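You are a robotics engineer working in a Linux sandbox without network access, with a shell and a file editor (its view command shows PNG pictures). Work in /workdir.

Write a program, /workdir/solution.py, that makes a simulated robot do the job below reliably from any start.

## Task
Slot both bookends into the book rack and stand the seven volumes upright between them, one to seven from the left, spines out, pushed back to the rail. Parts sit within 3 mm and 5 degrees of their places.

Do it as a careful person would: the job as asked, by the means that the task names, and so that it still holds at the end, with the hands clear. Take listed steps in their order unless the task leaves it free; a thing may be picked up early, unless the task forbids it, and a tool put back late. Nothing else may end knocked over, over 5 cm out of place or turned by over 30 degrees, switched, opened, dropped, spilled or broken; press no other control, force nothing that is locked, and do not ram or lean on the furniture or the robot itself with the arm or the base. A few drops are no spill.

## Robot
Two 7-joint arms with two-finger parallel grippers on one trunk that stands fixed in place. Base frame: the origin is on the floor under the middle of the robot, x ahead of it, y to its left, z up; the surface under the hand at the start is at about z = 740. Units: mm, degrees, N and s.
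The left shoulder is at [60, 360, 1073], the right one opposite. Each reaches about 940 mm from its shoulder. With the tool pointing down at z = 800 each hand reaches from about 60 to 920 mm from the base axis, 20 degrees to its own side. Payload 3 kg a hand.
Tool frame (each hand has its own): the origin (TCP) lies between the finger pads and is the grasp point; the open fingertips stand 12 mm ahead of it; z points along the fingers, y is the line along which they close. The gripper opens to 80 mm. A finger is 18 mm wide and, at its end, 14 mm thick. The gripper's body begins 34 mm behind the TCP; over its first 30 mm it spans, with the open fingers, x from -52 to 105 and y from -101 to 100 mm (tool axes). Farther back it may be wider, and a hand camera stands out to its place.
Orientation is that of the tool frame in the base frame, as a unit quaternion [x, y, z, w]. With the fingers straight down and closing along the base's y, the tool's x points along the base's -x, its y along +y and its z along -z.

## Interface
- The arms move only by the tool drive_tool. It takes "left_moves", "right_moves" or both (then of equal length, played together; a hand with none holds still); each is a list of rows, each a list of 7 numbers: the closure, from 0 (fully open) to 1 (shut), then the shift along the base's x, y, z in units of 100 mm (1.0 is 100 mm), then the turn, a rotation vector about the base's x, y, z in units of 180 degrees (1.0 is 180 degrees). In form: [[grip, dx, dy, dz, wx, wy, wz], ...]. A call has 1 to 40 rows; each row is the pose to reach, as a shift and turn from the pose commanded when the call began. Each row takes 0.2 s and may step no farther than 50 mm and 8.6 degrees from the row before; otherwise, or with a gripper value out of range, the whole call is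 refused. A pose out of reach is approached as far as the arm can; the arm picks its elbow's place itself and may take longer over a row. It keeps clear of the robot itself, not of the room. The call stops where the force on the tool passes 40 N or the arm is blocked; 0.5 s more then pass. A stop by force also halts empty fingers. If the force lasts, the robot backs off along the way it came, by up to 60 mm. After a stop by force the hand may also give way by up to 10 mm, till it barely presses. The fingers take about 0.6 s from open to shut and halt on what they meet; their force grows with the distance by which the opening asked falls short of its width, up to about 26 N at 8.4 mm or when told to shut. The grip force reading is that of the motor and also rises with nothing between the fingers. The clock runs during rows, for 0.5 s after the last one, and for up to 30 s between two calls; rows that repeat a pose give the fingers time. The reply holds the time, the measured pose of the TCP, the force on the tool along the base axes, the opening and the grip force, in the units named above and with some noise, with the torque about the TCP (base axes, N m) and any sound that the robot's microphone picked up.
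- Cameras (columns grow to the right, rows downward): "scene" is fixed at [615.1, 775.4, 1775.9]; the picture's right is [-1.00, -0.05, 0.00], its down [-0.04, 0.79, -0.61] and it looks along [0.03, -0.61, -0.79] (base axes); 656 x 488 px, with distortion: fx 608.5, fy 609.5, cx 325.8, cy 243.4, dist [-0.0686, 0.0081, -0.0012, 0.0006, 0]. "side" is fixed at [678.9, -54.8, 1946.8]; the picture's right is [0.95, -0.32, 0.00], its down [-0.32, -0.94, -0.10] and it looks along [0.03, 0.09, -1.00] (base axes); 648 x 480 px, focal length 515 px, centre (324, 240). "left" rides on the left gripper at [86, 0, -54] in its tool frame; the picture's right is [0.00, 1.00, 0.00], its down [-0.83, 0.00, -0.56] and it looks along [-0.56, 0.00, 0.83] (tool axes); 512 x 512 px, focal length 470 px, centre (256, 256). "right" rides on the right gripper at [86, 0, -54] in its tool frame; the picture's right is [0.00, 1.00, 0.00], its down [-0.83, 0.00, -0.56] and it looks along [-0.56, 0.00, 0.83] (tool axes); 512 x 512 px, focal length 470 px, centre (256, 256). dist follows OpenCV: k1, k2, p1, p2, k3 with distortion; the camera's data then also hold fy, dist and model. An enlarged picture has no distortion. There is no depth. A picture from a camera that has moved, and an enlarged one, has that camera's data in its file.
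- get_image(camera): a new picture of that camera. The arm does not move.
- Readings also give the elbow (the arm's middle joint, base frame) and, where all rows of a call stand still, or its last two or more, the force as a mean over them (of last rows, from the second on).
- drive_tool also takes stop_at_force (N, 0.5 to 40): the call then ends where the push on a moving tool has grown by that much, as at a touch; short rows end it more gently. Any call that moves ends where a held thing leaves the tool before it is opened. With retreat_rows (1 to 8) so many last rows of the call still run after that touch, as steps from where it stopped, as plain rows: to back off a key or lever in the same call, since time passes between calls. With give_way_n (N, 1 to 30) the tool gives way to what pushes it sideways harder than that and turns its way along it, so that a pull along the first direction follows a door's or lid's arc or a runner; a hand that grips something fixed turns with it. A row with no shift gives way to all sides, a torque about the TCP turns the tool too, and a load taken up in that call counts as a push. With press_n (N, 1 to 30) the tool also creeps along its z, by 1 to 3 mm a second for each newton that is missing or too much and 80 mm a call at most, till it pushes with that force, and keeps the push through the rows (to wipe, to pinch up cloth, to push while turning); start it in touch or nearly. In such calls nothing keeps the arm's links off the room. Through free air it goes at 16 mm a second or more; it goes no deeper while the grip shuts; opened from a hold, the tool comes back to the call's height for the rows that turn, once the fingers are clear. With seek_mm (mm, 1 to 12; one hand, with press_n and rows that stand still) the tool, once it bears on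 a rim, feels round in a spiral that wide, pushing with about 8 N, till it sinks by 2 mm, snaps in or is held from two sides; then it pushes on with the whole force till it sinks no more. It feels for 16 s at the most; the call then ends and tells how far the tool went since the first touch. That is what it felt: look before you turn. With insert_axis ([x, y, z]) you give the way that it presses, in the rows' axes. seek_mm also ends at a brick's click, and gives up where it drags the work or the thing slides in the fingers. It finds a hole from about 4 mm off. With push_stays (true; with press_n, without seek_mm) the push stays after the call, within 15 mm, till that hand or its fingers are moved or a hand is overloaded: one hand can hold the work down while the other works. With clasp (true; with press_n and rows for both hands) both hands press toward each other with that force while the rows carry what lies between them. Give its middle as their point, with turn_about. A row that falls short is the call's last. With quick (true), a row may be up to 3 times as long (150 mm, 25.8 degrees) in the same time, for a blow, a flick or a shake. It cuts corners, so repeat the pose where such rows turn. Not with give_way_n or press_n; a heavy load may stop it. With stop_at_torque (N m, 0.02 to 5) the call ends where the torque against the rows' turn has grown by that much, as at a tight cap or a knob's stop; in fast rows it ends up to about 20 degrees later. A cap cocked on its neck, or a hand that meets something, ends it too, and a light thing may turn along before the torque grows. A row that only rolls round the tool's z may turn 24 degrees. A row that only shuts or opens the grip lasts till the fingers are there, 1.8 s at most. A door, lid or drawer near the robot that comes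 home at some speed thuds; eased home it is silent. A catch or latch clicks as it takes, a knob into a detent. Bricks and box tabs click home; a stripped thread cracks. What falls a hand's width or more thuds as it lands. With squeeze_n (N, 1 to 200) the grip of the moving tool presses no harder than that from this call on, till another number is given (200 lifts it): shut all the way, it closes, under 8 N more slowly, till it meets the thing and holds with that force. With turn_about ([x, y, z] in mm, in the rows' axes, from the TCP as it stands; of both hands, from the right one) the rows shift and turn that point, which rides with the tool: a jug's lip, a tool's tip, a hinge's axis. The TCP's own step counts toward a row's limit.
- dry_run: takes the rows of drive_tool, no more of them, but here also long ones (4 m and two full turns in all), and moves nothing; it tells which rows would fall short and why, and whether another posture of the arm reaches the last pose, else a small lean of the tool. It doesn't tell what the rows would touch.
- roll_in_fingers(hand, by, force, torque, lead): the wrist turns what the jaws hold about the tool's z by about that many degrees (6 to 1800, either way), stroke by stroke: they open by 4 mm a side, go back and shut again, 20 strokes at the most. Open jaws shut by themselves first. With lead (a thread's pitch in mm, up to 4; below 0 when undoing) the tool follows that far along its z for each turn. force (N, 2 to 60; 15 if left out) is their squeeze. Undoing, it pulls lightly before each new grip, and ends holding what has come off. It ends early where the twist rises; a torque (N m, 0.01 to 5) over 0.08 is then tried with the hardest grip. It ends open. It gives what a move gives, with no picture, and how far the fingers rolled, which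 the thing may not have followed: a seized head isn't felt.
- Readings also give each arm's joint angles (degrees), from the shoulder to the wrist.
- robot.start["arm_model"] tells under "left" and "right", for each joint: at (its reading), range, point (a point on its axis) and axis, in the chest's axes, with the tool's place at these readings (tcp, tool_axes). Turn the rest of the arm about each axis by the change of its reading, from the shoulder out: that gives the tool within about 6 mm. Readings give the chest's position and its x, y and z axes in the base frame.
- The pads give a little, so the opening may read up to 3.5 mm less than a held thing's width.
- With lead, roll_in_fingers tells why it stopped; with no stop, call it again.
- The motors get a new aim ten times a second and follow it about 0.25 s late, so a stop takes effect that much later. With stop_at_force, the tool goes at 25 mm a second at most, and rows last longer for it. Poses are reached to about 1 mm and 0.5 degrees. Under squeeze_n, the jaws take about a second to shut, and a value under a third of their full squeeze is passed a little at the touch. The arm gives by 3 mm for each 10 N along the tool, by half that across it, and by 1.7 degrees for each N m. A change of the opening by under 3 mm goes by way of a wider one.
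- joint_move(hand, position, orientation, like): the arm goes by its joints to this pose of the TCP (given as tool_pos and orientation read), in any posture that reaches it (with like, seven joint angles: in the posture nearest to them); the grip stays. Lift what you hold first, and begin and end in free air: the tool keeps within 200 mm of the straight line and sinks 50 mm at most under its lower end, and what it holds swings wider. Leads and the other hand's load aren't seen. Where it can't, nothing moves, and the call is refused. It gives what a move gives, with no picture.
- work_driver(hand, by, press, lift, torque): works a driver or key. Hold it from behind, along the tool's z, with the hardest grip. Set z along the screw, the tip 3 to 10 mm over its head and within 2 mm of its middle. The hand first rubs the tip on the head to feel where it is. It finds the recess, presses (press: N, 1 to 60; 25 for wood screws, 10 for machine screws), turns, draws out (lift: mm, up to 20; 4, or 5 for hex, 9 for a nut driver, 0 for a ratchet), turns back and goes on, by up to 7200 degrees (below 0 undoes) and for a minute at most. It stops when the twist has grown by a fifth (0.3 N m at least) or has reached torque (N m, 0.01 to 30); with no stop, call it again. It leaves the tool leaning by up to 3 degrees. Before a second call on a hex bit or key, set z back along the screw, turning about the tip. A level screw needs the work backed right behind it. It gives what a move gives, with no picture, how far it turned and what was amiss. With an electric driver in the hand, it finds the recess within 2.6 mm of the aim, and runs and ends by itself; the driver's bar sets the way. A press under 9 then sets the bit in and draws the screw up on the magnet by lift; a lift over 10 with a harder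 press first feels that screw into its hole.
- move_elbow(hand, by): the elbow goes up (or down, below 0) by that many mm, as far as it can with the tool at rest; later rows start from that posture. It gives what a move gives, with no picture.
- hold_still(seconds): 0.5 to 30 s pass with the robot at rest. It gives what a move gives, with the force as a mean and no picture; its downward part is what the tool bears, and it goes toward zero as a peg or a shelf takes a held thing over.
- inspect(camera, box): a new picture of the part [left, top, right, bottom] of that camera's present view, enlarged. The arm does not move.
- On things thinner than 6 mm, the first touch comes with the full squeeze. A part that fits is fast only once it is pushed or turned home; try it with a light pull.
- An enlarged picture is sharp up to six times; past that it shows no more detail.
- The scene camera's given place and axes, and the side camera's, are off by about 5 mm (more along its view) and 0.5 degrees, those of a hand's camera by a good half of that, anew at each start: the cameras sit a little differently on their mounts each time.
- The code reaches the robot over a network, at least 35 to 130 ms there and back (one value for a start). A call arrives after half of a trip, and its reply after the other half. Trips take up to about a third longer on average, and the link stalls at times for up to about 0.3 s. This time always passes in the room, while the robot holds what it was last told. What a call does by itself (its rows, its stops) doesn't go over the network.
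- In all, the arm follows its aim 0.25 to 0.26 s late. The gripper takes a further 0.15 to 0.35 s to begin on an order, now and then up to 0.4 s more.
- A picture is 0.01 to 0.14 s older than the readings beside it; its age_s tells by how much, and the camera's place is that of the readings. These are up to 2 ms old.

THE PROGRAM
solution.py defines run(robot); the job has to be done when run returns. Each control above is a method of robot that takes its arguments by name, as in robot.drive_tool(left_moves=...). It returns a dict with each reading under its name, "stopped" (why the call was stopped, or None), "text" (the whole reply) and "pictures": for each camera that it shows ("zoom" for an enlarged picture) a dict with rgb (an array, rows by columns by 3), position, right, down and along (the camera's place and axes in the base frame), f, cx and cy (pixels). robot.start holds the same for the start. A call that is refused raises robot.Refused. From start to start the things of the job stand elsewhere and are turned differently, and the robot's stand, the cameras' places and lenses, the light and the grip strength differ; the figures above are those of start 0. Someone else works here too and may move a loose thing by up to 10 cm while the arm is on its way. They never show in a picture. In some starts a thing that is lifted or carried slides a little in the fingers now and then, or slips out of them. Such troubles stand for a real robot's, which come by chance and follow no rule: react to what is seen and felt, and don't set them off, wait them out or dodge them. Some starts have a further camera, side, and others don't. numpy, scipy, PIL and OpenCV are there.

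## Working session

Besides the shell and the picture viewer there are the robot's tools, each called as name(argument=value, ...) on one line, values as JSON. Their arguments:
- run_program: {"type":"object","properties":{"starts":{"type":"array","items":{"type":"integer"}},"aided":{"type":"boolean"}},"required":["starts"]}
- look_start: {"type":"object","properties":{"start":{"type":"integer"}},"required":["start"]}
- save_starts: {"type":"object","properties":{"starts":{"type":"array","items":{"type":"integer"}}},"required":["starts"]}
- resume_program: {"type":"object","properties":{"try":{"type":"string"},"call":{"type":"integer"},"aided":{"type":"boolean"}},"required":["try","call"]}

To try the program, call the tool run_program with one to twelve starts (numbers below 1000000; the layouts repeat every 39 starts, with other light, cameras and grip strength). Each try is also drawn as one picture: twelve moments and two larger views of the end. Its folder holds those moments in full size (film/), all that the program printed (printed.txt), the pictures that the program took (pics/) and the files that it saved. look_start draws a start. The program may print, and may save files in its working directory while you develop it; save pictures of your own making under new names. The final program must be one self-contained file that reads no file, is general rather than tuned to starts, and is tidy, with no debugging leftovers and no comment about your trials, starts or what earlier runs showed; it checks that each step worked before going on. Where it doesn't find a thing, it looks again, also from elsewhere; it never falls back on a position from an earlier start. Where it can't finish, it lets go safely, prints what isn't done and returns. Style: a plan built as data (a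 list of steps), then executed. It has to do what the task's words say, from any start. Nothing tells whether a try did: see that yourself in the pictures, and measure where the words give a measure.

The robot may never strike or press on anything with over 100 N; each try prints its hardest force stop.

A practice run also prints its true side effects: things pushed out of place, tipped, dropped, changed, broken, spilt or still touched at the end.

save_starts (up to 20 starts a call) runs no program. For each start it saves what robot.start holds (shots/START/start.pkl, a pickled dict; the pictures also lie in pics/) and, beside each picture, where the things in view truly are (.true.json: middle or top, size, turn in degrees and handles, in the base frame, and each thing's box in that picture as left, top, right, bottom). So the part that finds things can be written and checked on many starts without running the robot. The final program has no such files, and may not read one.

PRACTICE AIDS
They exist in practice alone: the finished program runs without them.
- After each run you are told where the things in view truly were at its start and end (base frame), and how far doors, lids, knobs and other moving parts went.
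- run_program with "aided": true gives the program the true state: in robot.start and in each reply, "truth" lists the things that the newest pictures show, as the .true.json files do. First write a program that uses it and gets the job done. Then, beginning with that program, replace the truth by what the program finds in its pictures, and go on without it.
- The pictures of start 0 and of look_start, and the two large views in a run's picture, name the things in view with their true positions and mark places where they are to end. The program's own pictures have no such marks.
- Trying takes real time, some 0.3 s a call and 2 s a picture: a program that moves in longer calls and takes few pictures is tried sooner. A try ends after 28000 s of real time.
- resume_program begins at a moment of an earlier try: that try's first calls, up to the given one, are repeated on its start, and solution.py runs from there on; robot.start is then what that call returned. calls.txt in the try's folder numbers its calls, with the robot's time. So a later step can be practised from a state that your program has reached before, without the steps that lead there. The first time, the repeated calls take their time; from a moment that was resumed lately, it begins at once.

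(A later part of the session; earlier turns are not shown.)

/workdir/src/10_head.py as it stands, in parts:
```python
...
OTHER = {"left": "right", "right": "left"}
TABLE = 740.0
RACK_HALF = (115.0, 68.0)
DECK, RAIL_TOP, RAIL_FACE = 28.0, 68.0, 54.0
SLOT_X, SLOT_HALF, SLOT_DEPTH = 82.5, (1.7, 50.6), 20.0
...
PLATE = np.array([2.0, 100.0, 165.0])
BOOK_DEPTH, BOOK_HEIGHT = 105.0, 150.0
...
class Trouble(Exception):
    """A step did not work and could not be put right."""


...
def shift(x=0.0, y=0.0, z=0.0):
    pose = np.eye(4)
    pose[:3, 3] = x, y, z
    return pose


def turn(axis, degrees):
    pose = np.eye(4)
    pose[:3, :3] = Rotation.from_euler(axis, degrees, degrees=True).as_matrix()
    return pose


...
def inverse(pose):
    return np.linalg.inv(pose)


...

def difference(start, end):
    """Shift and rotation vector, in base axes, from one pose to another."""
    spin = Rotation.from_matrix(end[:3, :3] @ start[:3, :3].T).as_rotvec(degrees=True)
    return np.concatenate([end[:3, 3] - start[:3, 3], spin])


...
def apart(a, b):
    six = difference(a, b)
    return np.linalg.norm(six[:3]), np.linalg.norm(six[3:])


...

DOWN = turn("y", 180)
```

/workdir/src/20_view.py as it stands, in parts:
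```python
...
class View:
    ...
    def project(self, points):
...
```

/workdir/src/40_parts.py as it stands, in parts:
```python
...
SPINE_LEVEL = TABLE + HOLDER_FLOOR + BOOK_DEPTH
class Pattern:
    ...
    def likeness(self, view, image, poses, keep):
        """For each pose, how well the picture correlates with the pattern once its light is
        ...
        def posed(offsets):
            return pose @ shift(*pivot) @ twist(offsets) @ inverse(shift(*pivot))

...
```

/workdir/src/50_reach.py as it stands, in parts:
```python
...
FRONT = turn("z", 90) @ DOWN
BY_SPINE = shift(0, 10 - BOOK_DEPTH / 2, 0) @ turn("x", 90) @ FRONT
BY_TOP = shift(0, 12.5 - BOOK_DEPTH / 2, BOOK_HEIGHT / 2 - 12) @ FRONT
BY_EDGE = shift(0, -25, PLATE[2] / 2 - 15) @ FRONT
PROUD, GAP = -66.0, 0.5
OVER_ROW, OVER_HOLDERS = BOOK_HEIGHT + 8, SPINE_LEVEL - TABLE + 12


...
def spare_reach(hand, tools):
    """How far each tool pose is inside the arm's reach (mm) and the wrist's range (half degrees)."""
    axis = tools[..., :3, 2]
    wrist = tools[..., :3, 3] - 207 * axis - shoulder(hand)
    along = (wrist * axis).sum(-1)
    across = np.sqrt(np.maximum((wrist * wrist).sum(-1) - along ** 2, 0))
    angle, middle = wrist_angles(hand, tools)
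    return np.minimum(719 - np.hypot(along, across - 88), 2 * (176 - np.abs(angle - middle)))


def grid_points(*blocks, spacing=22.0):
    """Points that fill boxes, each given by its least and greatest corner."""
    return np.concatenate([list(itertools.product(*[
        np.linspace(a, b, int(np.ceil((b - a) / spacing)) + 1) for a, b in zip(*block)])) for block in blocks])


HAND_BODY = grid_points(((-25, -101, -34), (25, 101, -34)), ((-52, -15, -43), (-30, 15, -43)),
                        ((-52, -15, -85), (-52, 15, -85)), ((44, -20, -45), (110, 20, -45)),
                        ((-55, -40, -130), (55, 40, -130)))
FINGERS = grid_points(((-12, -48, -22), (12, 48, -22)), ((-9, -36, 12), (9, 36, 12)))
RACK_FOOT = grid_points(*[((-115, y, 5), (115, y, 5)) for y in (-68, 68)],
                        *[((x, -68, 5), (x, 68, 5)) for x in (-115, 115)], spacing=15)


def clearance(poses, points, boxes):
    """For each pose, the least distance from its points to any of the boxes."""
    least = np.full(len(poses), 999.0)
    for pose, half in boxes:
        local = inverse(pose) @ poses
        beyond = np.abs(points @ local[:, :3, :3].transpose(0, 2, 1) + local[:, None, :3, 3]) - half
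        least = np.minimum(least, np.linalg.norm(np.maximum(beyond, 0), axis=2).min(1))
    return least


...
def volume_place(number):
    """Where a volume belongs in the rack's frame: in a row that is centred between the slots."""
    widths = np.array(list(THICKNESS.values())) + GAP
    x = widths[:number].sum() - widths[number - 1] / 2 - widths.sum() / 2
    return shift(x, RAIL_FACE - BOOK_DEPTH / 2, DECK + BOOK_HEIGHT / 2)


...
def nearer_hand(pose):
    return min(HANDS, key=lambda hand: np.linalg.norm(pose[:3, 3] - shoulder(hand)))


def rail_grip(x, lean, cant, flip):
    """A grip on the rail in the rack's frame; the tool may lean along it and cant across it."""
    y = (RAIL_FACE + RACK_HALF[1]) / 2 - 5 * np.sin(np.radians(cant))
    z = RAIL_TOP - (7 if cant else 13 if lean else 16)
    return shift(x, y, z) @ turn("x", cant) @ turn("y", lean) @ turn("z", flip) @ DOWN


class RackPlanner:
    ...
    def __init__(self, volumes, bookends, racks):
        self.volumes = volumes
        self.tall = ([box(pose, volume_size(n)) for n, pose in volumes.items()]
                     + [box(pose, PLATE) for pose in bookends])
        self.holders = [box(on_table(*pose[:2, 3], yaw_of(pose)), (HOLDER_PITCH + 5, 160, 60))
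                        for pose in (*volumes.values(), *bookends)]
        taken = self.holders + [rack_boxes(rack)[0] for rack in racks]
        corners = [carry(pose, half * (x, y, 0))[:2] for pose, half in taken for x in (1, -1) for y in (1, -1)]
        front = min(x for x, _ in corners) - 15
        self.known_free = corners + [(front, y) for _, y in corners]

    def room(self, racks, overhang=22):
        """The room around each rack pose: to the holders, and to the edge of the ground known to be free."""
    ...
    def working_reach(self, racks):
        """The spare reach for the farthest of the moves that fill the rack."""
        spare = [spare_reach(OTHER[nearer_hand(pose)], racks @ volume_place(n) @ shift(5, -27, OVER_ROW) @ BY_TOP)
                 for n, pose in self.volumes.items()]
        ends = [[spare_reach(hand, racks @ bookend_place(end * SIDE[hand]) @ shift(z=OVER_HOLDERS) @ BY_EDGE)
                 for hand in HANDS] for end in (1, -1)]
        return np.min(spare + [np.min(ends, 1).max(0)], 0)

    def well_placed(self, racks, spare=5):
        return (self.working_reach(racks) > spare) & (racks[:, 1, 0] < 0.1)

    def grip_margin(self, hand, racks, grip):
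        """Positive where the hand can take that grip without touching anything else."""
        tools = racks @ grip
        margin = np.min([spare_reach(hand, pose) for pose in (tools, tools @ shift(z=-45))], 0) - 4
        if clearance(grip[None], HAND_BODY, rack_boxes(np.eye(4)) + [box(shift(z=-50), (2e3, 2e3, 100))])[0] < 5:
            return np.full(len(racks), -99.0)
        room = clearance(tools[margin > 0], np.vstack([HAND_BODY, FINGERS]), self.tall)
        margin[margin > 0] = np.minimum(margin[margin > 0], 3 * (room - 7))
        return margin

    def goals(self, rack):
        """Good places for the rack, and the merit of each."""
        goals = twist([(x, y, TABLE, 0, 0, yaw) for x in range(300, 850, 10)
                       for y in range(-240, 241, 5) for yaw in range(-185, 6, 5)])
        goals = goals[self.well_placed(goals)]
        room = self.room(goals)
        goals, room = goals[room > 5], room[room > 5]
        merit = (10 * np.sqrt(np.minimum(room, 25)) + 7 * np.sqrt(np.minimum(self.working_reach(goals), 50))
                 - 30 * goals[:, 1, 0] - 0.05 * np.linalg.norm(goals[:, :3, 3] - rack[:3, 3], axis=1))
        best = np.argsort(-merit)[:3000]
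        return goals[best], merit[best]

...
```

```bash
cd /workdir && cat src/20_view.py src/30_rack.py
```

```text
# ---------------------------------------------------------------- pictures

class View:
    """One picture with its camera. `mount` corrects the camera's given pose."""

    def __init__(self, picture, camera, mount=None, blockers=()):
        self.camera = camera
        self.rgb = np.asarray(picture["rgb"], np.float32)
        axes = np.column_stack([picture["right"], picture["down"], picture["along"]])
        self.given = shift(*picture["position"])
        self.given[:3, :3] = Rotation.from_matrix(axes).as_matrix()
        self.focal = np.array([picture["f"], picture.get("fy", picture["f"])], float)
        self.centre = np.array([picture["cx"], picture["cy"]], float) - 0.5
        self.dist = picture.get("dist")
        self.blockers = list(blockers)
        self.correct(np.zeros(6) if mount is None else mount)

    def correct(self, mount):
        self.pose = self.given @ twist(mount)
        self.eye = self.pose[:3, 3]

    def project(self, points):
        local = (points - self.eye) @ self.pose[:3, :3]
        flat = local[..., :2] / np.maximum(local[..., 2:], 1e-3)
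        if self.dist is not None:
            k1, k2, p1, p2, k3 = self.dist
            x, y = flat[..., 0], flat[..., 1]
            r = np.minimum(x * x + y * y, 1.0)
            s = 1 + r * (k1 + r * (k2 + r * k3))
            flat = np.stack([x * s + 2 * p1 * x * y + p2 * (r + 2 * x * x),
                             y * s + 2 * p2 * x * y + p1 * (r + 2 * y * y)], -1)
        return flat * self.focal + self.centre

    def sample(self, pixels, image=None):
        pixels = np.clip(pixels, -9, 9999).astype(np.float32)
        return cv2.remap(self.rgb if image is None else image, pixels, None,
                         cv2.INTER_LINEAR, borderMode=cv2.BORDER_REPLICATE)

    def softened(self, blur, place):
        """The picture blurred by so many mm at that place's distance."""
        return cv2.GaussianBlur(self.rgb, None, blur * self.focal[0] / np.linalg.norm(place - self.eye))

    def inside(self, pixels, margin=2):
        limit = np.array(self.rgb.shape[1::-1]) - 1 - margin
        return ((pixels > margin) & (pixels < limit)).all(-1)

    def hidden(self, points, boxes, beyond=False):
        """Whether the sight line to each point (or on past it) meets one of the boxes."""
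        hit = np.zeros(points.shape[:-1], bool)
        for pose, half in boxes:
            eye = (self.eye - pose[:3, 3]) @ pose[:3, :3]
            ray = (points - self.eye) @ pose[:3, :3]
            ray = np.where(np.abs(ray) < 1e-9, 1e-9, ray)
            a, b = (-half - eye) / ray, (half - eye) / ray
            enter, leave = np.minimum(a, b).max(-1), np.maximum(a, b).min(-1)
            hit |= (enter < leave) & (leave > 0) & (beyond | (enter < 1))
        return hit

    def shows(self, points, boxes=(), margin=2):
        return (self.inside(self.project(points), margin)
                & ~self.hidden(points, self.blockers + list(boxes)))

    def plan(self, xs, ys, z):
        """The picture redrawn on a level grid, and which cells of it are in view."""
        grid = np.stack([*np.meshgrid(xs, ys, indexing="ij"), np.full((len(xs), len(ys)), z)], -1)
        return self.sample(self.project(grid)), self.shows(grid)


def hand_boxes(tool, opening):
    boxes = [box(tool, (54, 204, 60), (0, 0, -64)), box(tool, (28, 34, 44), (-39, 0, -64))]
    for s in (1, -1):
        boxes.append(box(tool, (23, 19, 24), (0, s * (opening / 2 + 7.5), 2)))
        boxes.append(box(tool, (27, 29, 32), (0, s * (opening / 2 + 14), -24)))
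    return boxes


def outline(view, pose, size, centre=(0, 0, 0), bevel=0.0, spacing=5.0):
    """Points on the outline of a box as the camera sees it, in the frame of `pose`,
    each with its edge's direction and the outward direction."""
    half, centre = np.asarray(size, float) / 2 - bevel, np.asarray(centre, float)
    eye = carry(inverse(pose), view.eye) - centre
    found = [np.zeros((0, 3, 3))]
    for k in range(3):
        i, j = (k + 1) % 3, (k + 2) % 3
        count = int((2 * half[k] - 3) // spacing)
        for si, sj in itertools.product((1, -1), repeat=2):
            if count < 1 or (si * eye[i] > half[i]) == (sj * eye[j] > half[j]):
                continue
            corner, along = np.zeros(3), np.eye(3)[k]
            corner[i], corner[j] = si * half[i], sj * half[j]
            out = np.cross(along, eye - corner)
            out *= np.sign(out @ corner) / np.linalg.norm(out)
            steps = (np.arange(count) - (count - 1) / 2) * spacing
            points = centre + corner + bevel * out + steps[:, None] * along
            found.append(np.stack(np.broadcast_arrays(points, along, out), 1))
    return np.concatenate(found)


def find_edges(view, image, pose, marks, reach, least):
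    """Looks across each outline point for the place where `image` falls off outward.
    Returns the points that have one, the pixel found and the direction of search."""
    if not len(marks):
        return np.zeros((0, 3)), np.zeros((0, 2)), np.zeros((0, 2))
    at, ahead, outside = (view.project(carry(pose, marks[:, 0] + step))
                          for step in (0, marks[:, 1], marks[:, 2]))
    along = (ahead - at) / np.maximum(np.linalg.norm(ahead - at, axis=1, keepdims=True), 1e-6)
    normal = along[:, ::-1] * (1, -1)
    normal *= np.sign(((outside - at) * normal).sum(1, keepdims=True))
    offsets = np.arange(-reach - 1, reach + 1.01, 0.5)
    line = at[:, None] + offsets[:, None] * normal[:, None]
    profile = np.mean([view.sample(line + k * along[:, None], image) for k in (-2, -1, 0, 1, 2)], 0)
    fall = -2 * gaussian_filter1d(profile, 1.5, axis=1, order=1, mode="nearest")
    best = (fall * (1 - 0.5 * (offsets / (reach + 1)) ** 2))[:, 1:-1].argmax(1) + 1
    rows = np.arange(len(best))
    best = np.clip(best + np.argmax([fall[rows, best + k] for k in (-1, 0, 1)], 0) - 1, 1, len(offsets) - 2)
    a, b, c = (fall[rows, best + k] for k in (-1, 0, 1))
    place = offsets[best] + 0.25 * (a - c) / np.minimum(a - 2 * b + c, -1e-6)
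    good = (b > least) & (b >= a) & (b >= c)
    return marks[good, 0], (at + place[:, None] * normal)[good], normal[good]


def edge_errors(view, pose, edges):
    points, pixels, normals = edges
    return ((view.project(carry(pose, points)) - pixels) * normals).sum(1)


def robust(errors, scale):
    """Errors reshaped so that their squares level off for outliers."""
    return np.sign(errors) * scale * np.sqrt(np.log1p((errors / scale) ** 2))


# ---------------------------------------------------------------- seeing the rack

RACK_PARTS = [((2 * RACK_HALF[0], 2 * RACK_HALF[1], DECK), (0, 0, DECK / 2)),
              ((2 * RACK_HALF[0], RACK_HALF[1] - RAIL_FACE, RAIL_TOP),
               (0, (RACK_HALF[1] + RAIL_FACE) / 2, RAIL_TOP / 2))]


def rack_boxes(rack, shrink=0.0):
    return [box(rack, np.array(size) - 2 * shrink, centre) for size, centre in RACK_PARTS]


def rack_edges(view, rack, reach, others=()):
    """Edges found on the rack's outline and on the lips of its slots, and how many of
    each were looked for."""
    rim = np.concatenate([outline(view, rack, *part, bevel=RACK_BEVEL) for part in RACK_PARTS])
    rim = rim[rim[:, 0, 2] > 3]
    rim = rim[~view.hidden(carry(rack, rim[:, 0] + 1.5 * rim[:, 2]), rack_boxes(rack), beyond=True)]
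    lips = []
    for s in (1, -1):
        inner, outer = SLOT_X - SLOT_HALF[0], SLOT_X + SLOT_HALF[0]
        for a, b in ((0, s * inner), (s * outer, s * RACK_HALF[0])):
            marks = outline(view, rack, (abs(b - a), 2 * SLOT_HALF[1] - 8, DECK),
                            ((a + b) / 2, 0, DECK / 2), SLOT_BEVEL)
            lips.append(marks[(np.abs(marks[:, 0, 0] - s * SLOT_X) < 4.5) & (marks[:, 1, 1] > 0.5)
                              & (marks[:, 0, 2] > DECK - 4)])
    lips = np.concatenate(lips)
    red, green, blue = np.moveaxis(view.rgb, 2, 0)
    found, counts = [], []
    for marks, image in ((rim, red - blue), (lips, green)):
        marks = marks[view.shows(carry(rack, marks[:, 0]), [*others, *rack_boxes(rack, 1.5)], 4)]
        found.append(find_edges(view, image, rack, marks, reach, 2.5))
        counts.append(len(marks))
    return found, counts


def fit_rack(views, rack, reaches=(12, 6, 3), others=(), mounts=None):
    """Fits the rack's place to the pictures, and with `mounts` the hand cameras' poses too.
    Returns the pose and the shares of outline and of slot lips that were confirmed."""
    names = sorted({view.camera for view in views} & set(mounts or ()))
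    spread = np.tile([2, 2, 2, 0.3, 0.3, 0.3], len(names))
    start = [rack[0, 3], rack[1, 3], yaw_of(rack)]
    x = np.concatenate([start, *[mounts[name] for name in names]])

    def errors(x):
        for k, name in enumerate(names):
            for view in views:
                if view.camera == name:
                    view.correct(x[3 + 6 * k:9 + 6 * k])
        return [np.concatenate([edge_errors(view, on_table(*x[:3]), edges[kind])
                                for view, (edges, _) in zip(views, seen)]) for kind in (0, 1)]

    for reach in reaches:
        seen = [rack_edges(view, on_table(*x[:3]), reach, others) for view in views]
        x = least_squares(lambda x: np.concatenate([robust(np.concatenate(errors(x)), reach / 6),
                                                    x[3:] / spread, (x[:3] - start) * 0.02]), x).x
    asked = np.sum([counts for _, counts in seen], 0)
    shares = [(np.abs(e) < 1.5).sum() / max(n, 12) for e, n in zip(errors(x), asked)]
    for k, name in enumerate(names):
        mounts[name] = x[3 + 6 * k:9 + 6 * k]
    return on_table(*x[:3]), shares


def rack_guesses(view, count=3, cell=5.0):
    """The places, best first, where the picture has a rack-sized patch of light wood."""
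    xs, ys = np.arange(150, 1200, cell), np.arange(-600, 600, cell)
    plan, shown = view.plan(xs, ys, TABLE + DECK + 8)
    hue, saturation, value = np.moveaxis(cv2.cvtColor(plan / 255, cv2.COLOR_RGB2HSV), 2, 0)
    wood = (np.abs(hue - 34) < 15) & (saturation > 0.2) & (saturation < 0.8) & shown
    if wood.sum() < 150:
        return []
    wood = wood * np.clip(value / np.percentile(value[wood], 75), 0, 1)
    evidence = ((wood - 0.3) * shown).astype(np.float32)
    u, v = np.meshgrid(*[np.arange(-32, 33) * cell] * 2, indexing="ij")
    yaws, scores = np.arange(0, 180, 6), []
    for yaw in np.radians(yaws):
        beyond = np.maximum(np.abs(u * np.cos(yaw) + v * np.sin(yaw)) - RACK_HALF[0],
                            np.abs(v * np.cos(yaw) - u * np.sin(yaw)) - RACK_HALF[1])
        kernel = (beyond < 0) - 1.5 * ((beyond > 8) & (beyond < 28))
        scores.append(cv2.filter2D(evidence, -1, kernel, borderType=cv2.BORDER_CONSTANT))
    best, which = np.max(scores, 0), np.argmax(scores, 0)
    peaks = np.argwhere((best == maximum_filter(best, 21)) & (best > 250))
    peaks = sorted(peaks, key=lambda p: -best[tuple(p)])[:count]
    return [on_table(xs[i], ys[j], yaws[which[i, j]]) for i, j in peaks]


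def spot_rack(view, others=()):
    """The rack's pose if the picture shows it beyond doubt, else None."""
    for guess in rack_guesses(view):
        fits = [fit_rack([view], guess @ turn("z", flip), (24, 12, 6, 3), others) for flip in (0, 180)]
        rack, (rim, lips) = max(fits, key=lambda fit: sum(fit[1]))
        if rim > 0.7 and lips > 0.5:
            return rack
    return None
```

```bash
cd /workdir && cat src/40_parts.py dev/debug.py dev/build.py
```

```text
# ---------------------------------------------------------------- seeing volumes and bookends

LYING = turn("z", -90) @ turn("x", -90)
SPINE_LEVEL = TABLE + HOLDER_FLOOR + BOOK_DEPTH


class Pattern:
    """What a flat face looks like: points in its thing's frame, each with a colour.
    It holds no detail finer than `blur` mm. Light may vary along z as a curve of the order `shading`."""

    def __init__(self, points, colours, blur, shading=0):
        self.points, self.colours = points, np.asarray(colours, np.float32)
        self.blur, self.shading = blur, shading

    def likeness(self, view, image, poses, keep):
        """For each pose, how well the picture correlates with the pattern once its light is
        evened and its whites are made neutral. The mean hue counts for less than the markings."""
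        placed = self.points[keep] @ poses[:, :3, :3].transpose(0, 2, 1) + poses[:, None, :3, 3]
        both = np.concatenate([self.colours[None, keep], view.sample(view.project(placed), image)])
        light, slopes = both.mean(2), np.vander(self.points[keep, 2] / BOOK_HEIGHT, self.shading + 1)
        both /= np.maximum(light @ np.linalg.pinv(slopes * light[0, :, None]).T @ slopes.T, 0.05)[..., None]
        whiteness = both[0].min(1) ** 4
        both /= (whiteness @ both)[:, None] / whiteness.sum() + 1
        mean = both.mean(1, keepdims=True)
        both = (both - 0.5 * (mean + mean.mean(2, keepdims=True))).reshape(len(both), -1)
        both /= np.linalg.norm(both, axis=1, keepdims=True) + 1e-6
        return both[1:] @ both[0]

    def align(self, view, pose, ranges, others=(), pivot=(0, 0, 0)):
        """The pose that fits the picture best, and how well (1 is perfectly). `ranges` tells
        how far it may be shifted along its own axes, and turned about them at the pivot.
        Of poses that fit about equally well, the nearest is taken."""
        placed, ranges = carry(pose, self.points), np.asarray(ranges, float)
        keep = view.shows(placed, others)
        if keep.mean() < 0.2:
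            return pose, 0.0

        def posed(offsets):
            return pose @ shift(*pivot) @ twist(offsets) @ inverse(shift(*pivot))

        def merit(offsets, keep):
            return self.likeness(view, image, posed(offsets), keep) - 6e-4 * (offsets ** 2).sum(1)

        few = keep & (np.random.default_rng(0).random(len(keep)) < 400 / keep.sum())
        offsets = 2 * np.array(list(itertools.product(*[np.arange(-(r // 2), r // 2 + 1) for r in ranges])))
        image = view.softened(1.5, placed[keep].mean(0))
        scores = np.concatenate([merit(part, few) for part in np.array_split(offsets, len(offsets) // 2000 + 1)])
        best, step = offsets[scores.argmax()], 1.0
        keep &= view.shows(carry(posed(best), self.points), others)
        if keep.mean() < 0.15:
            return pose, 0.0
        image = view.softened(self.blur, placed[keep].mean(0))
        moves = np.array(list(itertools.product(*[(0, -1, 1) if r else (0,) for r in ranges])))
        while step > 0.05:
            tried = np.clip(best + step * moves, -1.5 * ranges, 1.5 * ranges)
            scores = merit(tried, keep)
            best, step = tried[scores.argmax()], step if scores.max() > scores[0] + 1e-5 else step / 2
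        return posed(best), float(self.likeness(view, image, posed([best]), keep)[0])


def spine_points(number, length):
    down, across = np.mgrid[:length, :int(THICKNESS[number])].reshape(2, -1) + 0.5
    return np.column_stack([across - THICKNESS[number] / 2, np.full(len(down), -BOOK_DEPTH / 2),
                            BOOK_HEIGHT / 2 - down])


def sketched_spine(number):
    """A drawing of a volume's spine: its colour, its numbered label and its title."""
    middle = int(2 * THICKNESS[number])
    image = np.full((440, 2 * middle, 3), COLOUR[number], np.float32)
    image[30:135, 6:-6] = 220
    digit = np.zeros((160, 160), np.uint8)
    cv2.putText(digit, str(number), (30, 120), cv2.FONT_HERSHEY_SIMPLEX, 3, 1, 12)
    digit = cv2.dilate(digit, np.ones((3, 11), np.uint8))
    left, top, across, down = cv2.boundingRect(digit)
    half = 14 if number == 1 else 20
    digit = cv2.resize(digit[top:top + down, left:left + across], (2 * half, 76))
    image[44:120, middle - half:middle + half][digit > 0] = 25
    ink = 25 if sum(COLOUR[number]) > 420 else 220
    for top, cover in ((163, 0.4), (224, 0.45), (284, 0.55), (345, 0.6)):
        letter = image[top:top + 46, middle - 22:middle + 22]
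        letter += cover * (ink - letter)
    image = cv2.resize(cv2.GaussianBlur(image, None, 5), None, fx=0.25, fy=0.25, interpolation=cv2.INTER_AREA)
    return Pattern(spine_points(number, len(image)), image.reshape(-1, 3), 1.3)


def photographed_spine(view, number, book):
    points = spine_points(number, int(BOOK_HEIGHT))
    points = points[view.shows(carry(book, points))]
    placed = carry(book, points)
    return Pattern(points, view.sample(view.project(placed)[None], view.softened(0.5, placed.mean(0)))[0], 0.5, 2)


def digit_marks(view, count=50, cell=1.5):
    """The places, at the height of a lying volume's spine, that are dark on a white ground."""
    xs, ys = np.arange(150, 1100, cell), np.arange(-700, 700, cell)
    plan, shown = view.plan(xs, ys, SPINE_LEVEL)
    disc = cv2.getStructuringElement(cv2.MORPH_ELLIPSE, (9, 9))
    marks = cv2.GaussianBlur(cv2.morphologyEx(plan.min(2) * shown, cv2.MORPH_BLACKHAT, disc), None, 4 / cell)
    peaks = np.argwhere((marks == maximum_filter(marks, 7)) & (marks > 8) & shown)
    return [(xs[i], ys[j], SPINE_LEVEL) for i, j in sorted(peaks, key=lambda p: -marks[tuple(p)])[:count]]


def spine_matches(view):
    """Every reading of the picture as a volume that lies spine up: score, number and pose."""
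    spines = {number: sketched_spine(number) for number in THICKNESS}
    around = np.array([turn("z", heading) @ LYING @ shift(0, BOOK_DEPTH / 2, down - BOOK_HEIGHT / 2)
                       for heading in range(0, 360, 5) for down in (17, 21.5)])
    matches = []
    for mark in digit_marks(view):
        poses, image = shift(*mark) @ around, view.softened(1.5, mark)
        rough = {n: spine.likeness(view, image, poses, slice(None, None, 17)) for n, spine in spines.items()}
        for number in sorted(rough, key=lambda n: -rough[n].max())[:2]:
            if rough[number].max() > 0.55:
                book, score = spines[number].align(view, poses[rough[number].argmax()], (2, 0, 4, 0, 4, 0))
                if score > 0.78 and view.shows(carry(book, spines[number].points)).mean() > 0.8:
                    matches.append((score, number, book))
    return matches


def best_matches(matches):
    """The volumes' poses by number, each number and each place given to its best match."""
    found = {}
    for _, number, book in sorted(matches, key=lambda match: -match[0]):
        if number not in found and all(apart(book, other)[0] > 30 for other in found.values()):
            found[number] = book
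    return found


def plate_outline():
    """Points on a bookend's outline, above the part that a slot hides, and their outward directions."""
    top, marks = PLATE[2] / 2, []
    for s in (1, -1):
        marks += [(s * 50, z, s, 0) for z in np.arange(top - 132, top - 15, 6)]
        marks += [(s * 20, z, -s, 0) for z in np.arange(top - 132, top - 73, 6)]
        marks += [(s * y, top, 0, 1) for y in np.arange(2, 35, 4)]
        for a in np.radians(np.arange(8, 90, 15)):
            y, z = s * np.cos(a), np.sin(a)
            marks += [(s * 35 + 15 * y, top - 15 + 15 * z, y, z), (20 * y, top - 73 + 20 * z, -y, -z)]
    marks = np.insert(np.array(marks, float), (0, 2), 0, axis=1)
    return marks[:, :3], marks[:, 3:]


def fit_bookend(view, guess, across, along, others=()):
    """The pose of a standing bookend near the guess, and how clearly its outline shows."""
    points, outward = plate_outline()
    keep = view.shows(carry(guess, points), others)
    if keep.mean() < 0.4:
        return guess, 0.0
    points, outward = points[keep], outward[keep]
    at, beyond = (view.project(carry(guess, points + step)) for step in (0, outward))
    beside = view.project(carry(guess, points + np.cross(outward, (1, 0, 0)))) - at
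    normal = beside[:, ::-1] * (1, -1) / np.linalg.norm(beside, axis=1, keepdims=True)
    normal *= np.sign(((beyond - at) * normal).sum(1, keepdims=True))
    image, foot = cv2.GaussianBlur(view.rgb, None, 1.0), shift(z=SLOT_DEPTH / 2 - PLATE[2] / 2)

    def best_of(shifts, slides, leans):
        offsets = np.array([(x, y, 0, 0, lean, 0) for x in shifts for y in slides for lean in leans])
        poses = guess @ foot @ twist(offsets) @ inverse(foot)
        face = np.sign(carry(inverse(guess), view.eye)[0]) * np.array([PLATE[0] / 2, 0, 0])
        pixels = view.project((points + face) @ poses[:, :3, :3].transpose(0, 2, 1) + poses[:, None, :3, 3])
        outer, inner, deeper = (view.sample(pixels + step * normal, image) for step in (3, -3, -7))
        scores = (np.minimum(np.linalg.norm(outer - inner, axis=2), 40)
                  - np.minimum(np.linalg.norm(deeper - inner, axis=2), 40)
                  - 0.2 * np.ptp(inner, axis=2)).mean(1)
        return offsets[scores.argmax()], poses[scores.argmax()], float(scores.max())

    rough, _, _ = best_of(np.arange(-across, across + 0.1), np.arange(-along, along + 0.1), np.arange(-3, 3.1))
    fine = np.linspace(-1, 1, 9)
    return best_of(rough[0] + min(across, 1) * fine, rough[1] + min(along, 1) * fine, rough[4] + fine)[1:]


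def plate_tip(view, plate, cell=0.25):
    """How far the near corner of a held bookend's foot is from where its pose has it, across
    and along, or None. The bookend has to hang edge-on in front of the deck."""
    xs, ys = np.arange(-7, 7.1, cell), np.arange(-16, 40, cell)
    grid = np.stack(np.broadcast_arrays(xs, ys[:, None] - PLATE[1] / 2, -PLATE[2] / 2), -1)
    red = view.sample(view.project(carry(plate, grid)))[..., 0]
    dark = np.clip(1 - red / np.maximum(np.median(red, 1, keepdims=True), 1), 0, 1)
    core = gaussian_filter1d(dark, 0.5 / cell, axis=1).max(1)
    rise = gaussian_filter1d(np.minimum(core, 0.25), 0.5 / cell, order=1)[:-24] / cell
    tip = rise.argmax()
    if rise[tip] < 0.04 or np.median(core[tip:]) < 0.2:
        return None
    line = dark[tip + 4:tip + 24].mean(0)
    line = np.maximum(line - line.max() / 3, 0)
    return line @ xs / line.sum(), ys[tip]


np.set_printoptions(precision=1, suppress=True, linewidth=170)
NAMES = {1: 'red', 2: 'orange', 3: 'yellow', 4: 'green', 5: 'teal', 6: 'blue', 7: 'purple'}
DEV = {'truth': [], 'pics': 0, 'calls': 0, 'clock': 0}


def log(*a):
    with open('log.txt', 'a') as f:
        print('[%d c%d]' % (DEV['clock'], DEV['calls']), *[('%.2f' % x if isinstance(x, (float, np.floating)) else x) for x in a], file=f)


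def true_of(name, near=None):
    name = NAMES[name] + ' volume' if name in NAMES else name
    ts = [t for t in DEV['truth'] if t['name'] == name]
    if near is not None:
        ts.sort(key=lambda t: np.linalg.norm(np.array(t['centre']) - near[:3, 3]))
    return ts[0] if ts else None


def miss(name, pose):
    t = true_of(name, pose)
    if t is None:
        return ''
    d = pose[:3, 3] - t['centre'] + ((0, 0, 34) if name == 'book rack' else 0)
    return 'MISS %s yaw %.1f tilt %d' % (d, wrap(2 * (yaw_of(pose) - t['yaw'])) / 2, t['tilt'])


def xyz(pose):
    return np.array([*pose[:3, 3], yaw_of(pose)])


class Spy:
    def __init__(self, robot):
        self.robot, self.start, self.Refused = robot, robot.start, robot.Refused

    def __getattr__(self, name):
        def call(**kw):
            r = getattr(self.robot, name)(**kw)
            DEV['calls'] += 1
            DEV['clock'] = r.get('clock', DEV['clock'])
            if r.get('pictures'):
                DEV['pics'] += 1
                DEV['truth'] = r.get('truth') or []
            with open('replies.txt', 'a') as f:
                hs = [h for h in HANDS if h + '_moves' in kw]
                print(DEV['calls'], r.get('clock'), name, kw.get('camera', ''), *[(h[0], len(kw[h + '_moves']), r[h + '_tool_pos'], 'w', r[h + '_gripper_width'], r[h + '_grip_force'], 'F', r[h + '_ft_force'], 'T', r[h + '_torque']) for h in hs if h + '_tool_pos' in r], (r.get('stopped') or '')[:70], file=f)
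                if r.get('pictures') and r.get('truth'):
                    import json
                    json.dump(r['truth'], open('truth_%d.json' % DEV['calls'], 'w'))
            extra = [x for x in r['text'].split('\n') if 'sound' in x.lower() or 'microph' in x.lower() or 'heard' in x.lower()]
            if extra:
                log('SOUND', extra)
            if r.get('stopped') and 'as much as was asked' not in r['stopped']:
                log('STOP', r['stopped'][:200])
            return r
        return call


plain_run = run


def run(robot):
    plain_run(Spy(robot))

import glob,sys,re
final='final' in sys.argv
files=sorted(glob.glob('/workdir/src/*.py'))
text=''.join(open(f).read() for f in files)
if final:
    text=''.join(l for l in text.splitlines(True) if not l.rstrip().endswith('# dev'))
else:
    text+=open('/workdir/dev/debug.py').read()
    for a in sys.argv[1:]: text+=open(a).read()
compile(text,'solution','exec')
open('/workdir/solution.py','w').write(text); print(len(text.splitlines()),'lines')
```

```bash
cd /workdir && ls runs | tail -14; cat dev/lean.py | head -20; python dev/lean.py runs/018_start112 runs/018_start109 runs/018_start113 2>&1 | cut -c1-260 | head -20; grep -n -A8 "volume 3 " runs/018_start101/log.txt | cut -c1-170 | head -24
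```

```text
017_start26
017_start3
018_start101
018_start105
018_start108
018_start109
018_start111
018_start112
018_start113
018_start83
018_start89
018_start90
018_start94
018_start98
import sys,glob,json,numpy as np
for d in sys.argv[1:]:
    out={1:[],-1:[]}; R=None
    for f in sorted(glob.glob(d+'/truth_*.json'),key=lambda f:int(f.split('_')[-1][:-5])):
        T=json.load(open(f)); c=int(f.split('_')[-1][:-5])
        R=next((t for t in T if t['name']=='book rack'),R)
        if R is None: continue
        a=np.radians(R['yaw']); M=np.array([[np.cos(a),np.sin(a)],[-np.sin(a),np.cos(a)]])
        for t in T:
            if 'bookend' in t['name'] and abs(t['centre'][2]-830)<3:
                p=M@(np.array(t['centre'][:2])-R['centre'][:2])
                if abs(abs(p[0])-82.5)<6 and abs(p[1])<6:
                    v='%.0f/%d'%(abs(p[0]),t['tilt']); o=out[int(np.sign(p[0]))]
                    if not o or o[-1][1]!=v: o.append((c,v))
    print(d[5:],'L',*['%d:%s'%x for x in out[-1]],' | R',*['%d:%s'%x for x in out[1]])
018_start112 L 766:84/2  | R 793:84/1 838:84/2 905:80/1 1132:80/2 1151:80/1 1161:80/2
018_start109 L 104:81/1 136:80/2 172:82/0  | R 136:84/1 478:85/1
018_start113 L 143:81/1 214:83/0  | R 171:84/2
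64:[552 c277] volume 3 0.91 [2.6 0.7 0. ] MISS [-0.2 -0.2  0.5] yaw 0.4 tilt 90
65-[559 c284]   again 0.97 [ 0.3  0.2 -0.2]
66-[565 c286]   take 3 -0.70 25.90 [-0.1, 0.6, 0.3] [0.03, -0.03, -0.03]
67-[582 c294]   hold 0.82 [ -0.4 -14.  -11.8   5.3] 25.20 MISS [ 0.6  5.9 14.8] yaw 0.2 tilt 53
68-[590 c297]   take 3 0.16 26.00 [1.2, 0.5, 0.2] [0.02, -0.04, -0.04]
69-[605 c304]   hold 0.68 [-0.8  1.8  4.2  2.8] 25.70 MISS [35.   5.5 23.8] yaw -0.6 tilt 39
70:[605 c304] TROUBLE volume 3 is not seen in the left hand
71-[627 c317] measure 3 [743.6  26.5 740.  -80. ] 0.98 0.00 MISS [-1.4 -0.5  0. ] yaw 0.0 tilt 0 [-0.3  0.4  2.3 -0.1  0.2  0.2] [ 0.1 -1.9  2.9  0.1  0.2  0.2]
72-[638 c322]   hold 0.68 [-1.4  2.   3.8  3. ] 25.70 MISS [34.7  4.7 22.9] yaw -0.0 tilt 39
73:[638 c322] TROUBLE volume 3 is not seen in the left hand
74-[660 c336] measure 3 [743.6  26.6 740.  -79.9] 0.97 0.00 MISS [-1.4 -0.4  0. ] yaw 0.1 tilt 0 [-0.3  0.4  2.3 -0.1  0.2  0.2] [ 0.1 -1.9  2.9  0.1  0.2  0.2]
75-[671 c341]   hold 0.68 [-0.9  2.2  3.9  3.1] 25.70 MISS [34.6  4.6 23.1] yaw -0.1 tilt 39
76:[671 c341] TROUBLE volume 3 is not seen in the left hand
```

```bash
cd /workdir && cat dev/t_plan.py dev/lib.py; nproc; tail -12 runs/018_start83/log.txt | cut -c1-200; grep -n "left the tool" -B6 runs/018_start83/replies.txt | cut -c1-200 | head -12
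```

```text
exec(open('/workdir/dev/lib.py').read())
sys.path.insert(0,'dev'); from truth import load
import time
N={'red':1,'orange':2,'yellow':3,'green':4,'teal':5,'blue':6,'purple':7}
def f(r): return '(%4d %4d %4d)'%(r[0,3],r[1,3],yaw_of(r))
def g(h,G): return '%s x%d axis %s'%(h[0],G[0,3],G[:2,2])
for s in (map(int,sys.argv[1:]) if sys.argv[1:] else range(39)):
    t,_=load(s); r=t['book rack']; R=on_table(*r['centre'][:2],r['yaw'])
    V={N[k.split()[0]]:on_table(*v['centre'][:2],v['yaw']+90,800.5)@LYING for k,v in t.items() if 'volume' in k}
    E=[on_table(*v['centre'][:2],v['yaw'],830.5) for k,v in t.items() if 'bookend' in k]
    P=RackPlanner(V,E,[R]); o='%2d '%s+f(R); t0=time.time()
    for k in range(5):
        if P.well_placed(R[None])[0]: o+=' OK reach %d room %d'%(P.working_reach(R[None])[0],P.room(R[None])[0]); break
        T=P.moves(R)
        if not T: o+=' STUCK'; break
        h,G,path,lift=T[0]; o+=" h%d"%(P.carried(h,G,R,path[0])[0,2,3]-740) if lift else ""; R=path[-1]; o+=(' lift ' if lift else ' TOW %d '%(15*len(path)))+g(h,G)+f(R)
    print(o,'%.0fs'%(time.time()-t0),flush=True)
import glob,pickle,sys
src=''.join(open(f).read() for f in sorted(glob.glob('/workdir/src/*.py')))
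exec(compile(src,'src','exec'))
np.set_printoptions(precision=2,suppress=True,linewidth=170)
from PIL import Image
CAM_IN_TOOL=shift(86,0,-54); CAM_IN_TOOL[:3,:3]=np.array([[0,1,0],[-.8277,0,-.5611],[-.5611,0,.8277]]).T
def ld(f,hand,mount=None,opening=80):
    p,T=pickle.load(open(f,'rb')); v=View(p,hand,mount); v.blockers=hand_boxes(v.given@inverse(CAM_IN_TOOL),opening); return v,T
def tr(T,name): return [t for t in T if t['name']==name][0]
import json,os
def pic(path,mount=None,opening=80):
    j=json.load(open(path.replace('.png','')+'.json')); j['rgb']=np.array(Image.open(path.replace('.png','')+'.png').convert('RGB'))
    cam=path.split('_')[-1].split('.')[0]
    v=View(j,cam,mount)
    if cam in HANDS: v.tool=v.given@inverse(CAM_IN_TOOL); v.blockers=hand_boxes(v.tool,opening)
    return v
2
[295 c141] measure 6 [697.   35.  740.  -89.6] 0.99 1.00 MISS [-1.  0.  0.] yaw 0.4 tilt 0 [-0.3  0.8 -2.5 -0.1  0.2  0.1] [-0.3  3.6  0.1  0.  -0.2 -0. ]
[307 c147] bookend left 13.40 MISS [  9.  691.7   0.5] yaw -2.2 tilt 1
[309 c149] bookend left 14.81 MISS [  1.2 686.1   0.5] yaw -2.2 tilt 1
[314 c152] bookend left 14.26 MISS [  6.8 488.6   0.5] yaw -2.1 tilt 1
[316 c154] bookend left 14.46 MISS [  8.1 495.    0.5] yaw -2.1 tilt 1
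[316 c154] TROUBLE the bookend on the left is not to be seen
[344 c174] measure 6 [697.2  34.8 740.  -89.6] 0.98 1.00 MISS [-0.8 -0.2  0. ] yaw 0.4 tilt 0 [-0.3  0.8 -2.5 -0.1  0.1  0.2] [-0.9  3.6  0.5  0.  -0.1  0. ]
[354 c179] bookend left 13.22 MISS [  8.8 691.2   0.5] yaw -2.2 tilt 1
[356 c181] bookend left 14.89 MISS [  1.7 685.6   0.5] yaw -2.2 tilt 1
[361 c184] bookend left 13.73 MISS [  6.6 488.6   0.5] yaw -2.1 tilt 1
[363 c186] bookend left 14.39 MISS [  7.9 495.    0.5] yaw -2.1 tilt 1
[363 c186] TROUBLE the bookend on the left is not to be seen
113-113 252.8 drive_tool  ('l', 1, [696.6, 353.5, 931.7], 'w', 30.8, 0.0, 'F', [0.4, 0.5, 0.6], 'T', [-0.03, -0.04, 0.0]) 
114-114 256.8 drive_tool  ('l', 17, [696.5, 354.5, 898.2], 'w', 30.8, 0.0, 'F', [0.5, 0.6, 0.4], 'T', [0.0, 0.02, -0.01]) 
115-115 258.5 drive_tool  ('l', 4, [696.7, 353.5, 898.2], 'w', 1.8, 37.7, 'F', [0.3, -1.9, 0.3], 'T', [-0.3, 0.0, 0.09]) 
116-116 260.3 drive_tool  ('l', 6, [696.8, 354.6, 938.9], 'w', 1.7, 37.7, 'F', [0.3, -0.4, -0.7], 'T', [-0.09, 0.05, -0.02]) 
117-117 261.1 move_elbow  
118-118 262.7 drive_tool  ('l', 5, [695.9, 355.2, 1021.3], 'w', 1.7, 38.0, 'F', [-0.2, -0.1, -2.3], 'T', [0.03, 0.07, 0.02]) 
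119:119 264.2 drive_tool  ('l', 12, [687.6, 271.0, 1022.9], 'w', 0.1, 26.0, 'F', [1.4, -0.1, 0.1], 'T', [0.13, -0.01, 0.04]) stopped in row 5 (left hand): the held thing left the tool; the comman
```

```bash
cd /workdir && cp -r src dev/src_018 && python - <<'EOF'
import re
def sub(path, old, new):
    s=open(path).read(); assert s.count(old)==1,(path,old,s.count(old)); open(path,'w').write(s.replace(old,new))

sub('src/10_head.py','''    """A step did not work and could not be put right."""
''','''    """A step did not work."""


class Doubt(Trouble):
    """A step was carried out, but a look at the result did not confirm it."""
''')
sub('src/10_head.py','''def difference(start''','''def carry_all(poses, points):
    """The points as carried by each of many poses."""
    return points @ poses[:, :3, :3].transpose(0, 2, 1) + poses[:, None, :3, 3]


def difference(start''')
sub('src/10_head.py','''DOWN = turn("y", 180)

''','''DOWN = turn("y", 180)
''')
sub('src/40_parts.py','''        placed = self.points[keep] @ poses[:, :3, :3].transpose(0, 2, 1) + poses[:, None, :3, 3]
''','''        placed = carry_all(poses, self.points[keep])
''')
sub('src/40_parts.py','''view.project((points + face) @ poses[:, :3, :3].transpose(0, 2, 1) + poses[:, None, :3, 3])''','''view.project(carry_all(poses, points + face))''')
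sub('src/40_parts.py','''            return self.likeness(view, image, posed(offsets), keep) - 6e-4 * (offsets ** 2).sum(1)
''','''            return self.likeness(view, image, posed(offsets), keep) + 6 / (100 + (offsets ** 2).sum(1))
''')
p='src/50_reach.py'
sub(p,'''BY_SPINE = shift(0, 10 - BOOK_DEPTH / 2, 0) @ turn("x", 90) @ FRONT
BY_TOP = shift(0, 12.5 - BOOK_DEPTH / 2, BOOK_HEIGHT / 2 - 12) @ FRONT
BY_EDGE = shift(0, -25, PLATE[2] / 2 - 15) @ FRONT
PROUD, GAP = -66.0, 0.5
OVER_ROW, OVER_HOLDERS = BOOK_HEIGHT + 8, SPINE_LEVEL - TABLE + 12
''','''BY_SPINE = shift(0, 24 - BOOK_DEPTH / 2, 0) @ turn("x", 90) @ FRONT
BY_TOP = shift(0, 15 - BOOK_DEPTH / 2, BOOK_HEIGHT / 2 - 24) @ FRONT
BY_EDGE = shift(0, -8, PLATE[2] / 2 - 27) @ FRONT
PUSH = [shift(0, y, z) @ turn("x", 8) @ FRONT for y, z in ((-107, 146), (-60.8, 152))]
PROUD, GAP = -68.0, 0.5
OVER_ROW, OVER_HOLDERS = BOOK_HEIGHT + 30, SPINE_LEVEL - TABLE + 12
MOST_SLIDE, MOST_OFF_CENTRE = 55.0, 20.0
''')
sub(p,"2 * (176 - np.abs(angle - middle))","2 * (167 - np.abs(angle - middle))")
sub(p,'''HAND_BODY = grid_points(((-25, -101, -34), (25, 101, -34)), ((-52, -15, -43), (-30, 15, -43)),
                        ((-52, -15, -85), (-52, 15, -85)), ((44, -20, -45), (110, 20, -45)),
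                        ((-55, -40, -130), (55, 40, -130)))
''','''def rim_points(left, front, right, back, z):
    return grid_points(*[((left, y, z), (right, y, z)) for y in (front, back)],
                       *[((x, front, z), (x, back, z)) for x in (left, right)], spacing=15)


HAND_BODY = grid_points(((-25, -101, -34), (25, 101, -34)), ((-52, -15, -43), (-30, 15, -43)),
                        ((-52, -15, -85), (-52, 15, -85)), ((44, -20, -45), (115, 20, -45)),
                        ((115, -20, -90), (115, 20, -68)), ((-55, -40, -130), (55, 40, -130)))
''')
sub(p,'''RACK_FOOT = grid_points(*[((-115, y, 5), (115, y, 5)) for y in (-68, 68)],
                        *[((x, -68, 5), (x, 68, 5)) for x in (-115, 115)], spacing=15)
''','''RACK_FOOT = rim_points(-RACK_HALF[0], -RACK_HALF[1], *RACK_HALF, 5)
ROW_TOP = rim_points(-SLOT_X - 6, RAIL_FACE - BOOK_DEPTH, SLOT_X + 6, RAIL_FACE, DECK + BOOK_HEIGHT)
''')
sub(p,'''        local = inverse(pose) @ poses
        beyond = np.abs(points @ local[:, :3, :3].transpose(0, 2, 1) + local[:, None, :3, 3]) - half
''','''        beyond = np.abs(carry_all(inverse(pose) @ poses, points)) - half
''')
sub(p,'''def rail_grip(''','''def offset_needed(book, racks):
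    """For each place of the rack: how far along the spine of a lying volume the hand has to
    shift, for its body to pass the filled rack."""
    across, _, along = np.moveaxis(carry_all(inverse(book) @ racks, ROW_TOP), 2, 0)
    footward = np.minimum(np.where(np.abs(across) < 109, along, 999).min(1) - 34, 0)
    topward = np.maximum(np.where(np.abs(across) < 109, along, -999).max(1) + 34, 0)
    return np.where(topward + MOST_OFF_CENTRE < -footward, topward, footward)


def rail_grip(''')
sub(p,'''        self.volumes = volumes
''','''        self.volumes, self.bookends = volumes, bookends
''')
sub(p,'''        spare = [spare_reach(OTHER[nearer_hand(pose)], racks @ volume_place(n) @ shift(5, -27, OVER_ROW) @ BY_TOP)
                 for n, pose in self.volumes.items()]
''','''        spare = [spare_reach(OTHER[nearer_hand(pose)], racks @ tool) for n, pose in self.volumes.items()
                 for tool in (volume_place(n) @ shift(5, -30, OVER_ROW) @ BY_TOP,
                              *(shift(volume_place(n)[0, 3]) @ PUSH))]
''')
sub(p,'''    def well_placed(self, racks, spare=5):
        return (self.working_reach(racks) > spare) & (racks[:, 1, 0] < 0.1)
''','''    def crowding(self, racks):
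        """How much the filled rack is in the way of taking the volumes. Up to 1, sliding them helps."""
        shares = []
        for book in self.volumes.values():
            offset, hand = offset_needed(book, racks), nearer_hand(book)
            slide = MOST_SLIDE if min(apart(book, plate)[0] for plate in self.bookends) > 120 else 0
            ahead = slide if spare_reach(hand, shift(z=200) @ book @ shift(z=slide) @ BY_SPINE) > 5 else 0
            shares += [-offset / (slide + MOST_OFF_CENTRE), offset / (ahead + 1)]
        return np.max(shares, 0)

    def well_placed(self, racks, spare=5):
        good = (self.working_reach(racks) > spare) & (racks[:, 1, 0] < 0.1)
        good[good] = self.crowding(racks[good]) < 1
        return good
''')
sub(p,'''        room = clearance(tools[margin > 0], np.vstack([HAND_BODY, FINGERS]), self.tall)
''','''        room = clearance(tools[margin > 0], np.vstack([HAND_BODY, HAND_BODY - (0, 0, 45), FINGERS]), self.tall)
''')
sub(p,'''                 - 30 * goals[:, 1, 0] - 0.05 * np.linalg.norm(goals[:, :3, 3] - rack[:3, 3], axis=1))
''','''                 - 25 * self.crowding(goals) - 30 * goals[:, 1, 0]
                 - 0.05 * np.linalg.norm(goals[:, :3, 3] - rack[:3, 3], axis=1))
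''')
sub('dev/t_plan.py',"""o+=' OK reach %d room %d'%(P.working_reach(R[None])[0],P.room(R[None])[0]); break""","""o+=' OK reach %d room %d'%(P.working_reach(R[None])[0],P.room(R[None])[0])+''.join(' %d:%d'%(n,d) for n in V for d in offset_needed(V[n],R[None]) if d); break""")
EOF
(OMP_NUM_THREADS=1 python dev/t_plan.py $(seq 0 19) > /tmp/p1.txt 2>&1 &) ; (OMP_NUM_THREADS=1 python dev/t_plan.py $(seq 20 38) > /tmp/p2.txt 2>&1 &) ; sleep 20; cat /tmp/p1.txt /tmp/p2.txt
```

```text
 0 ( 796   62   36) h15 lift l x0 axis [0. 0.]( 670   85  -85) OK reach 49 room 24 14s
```

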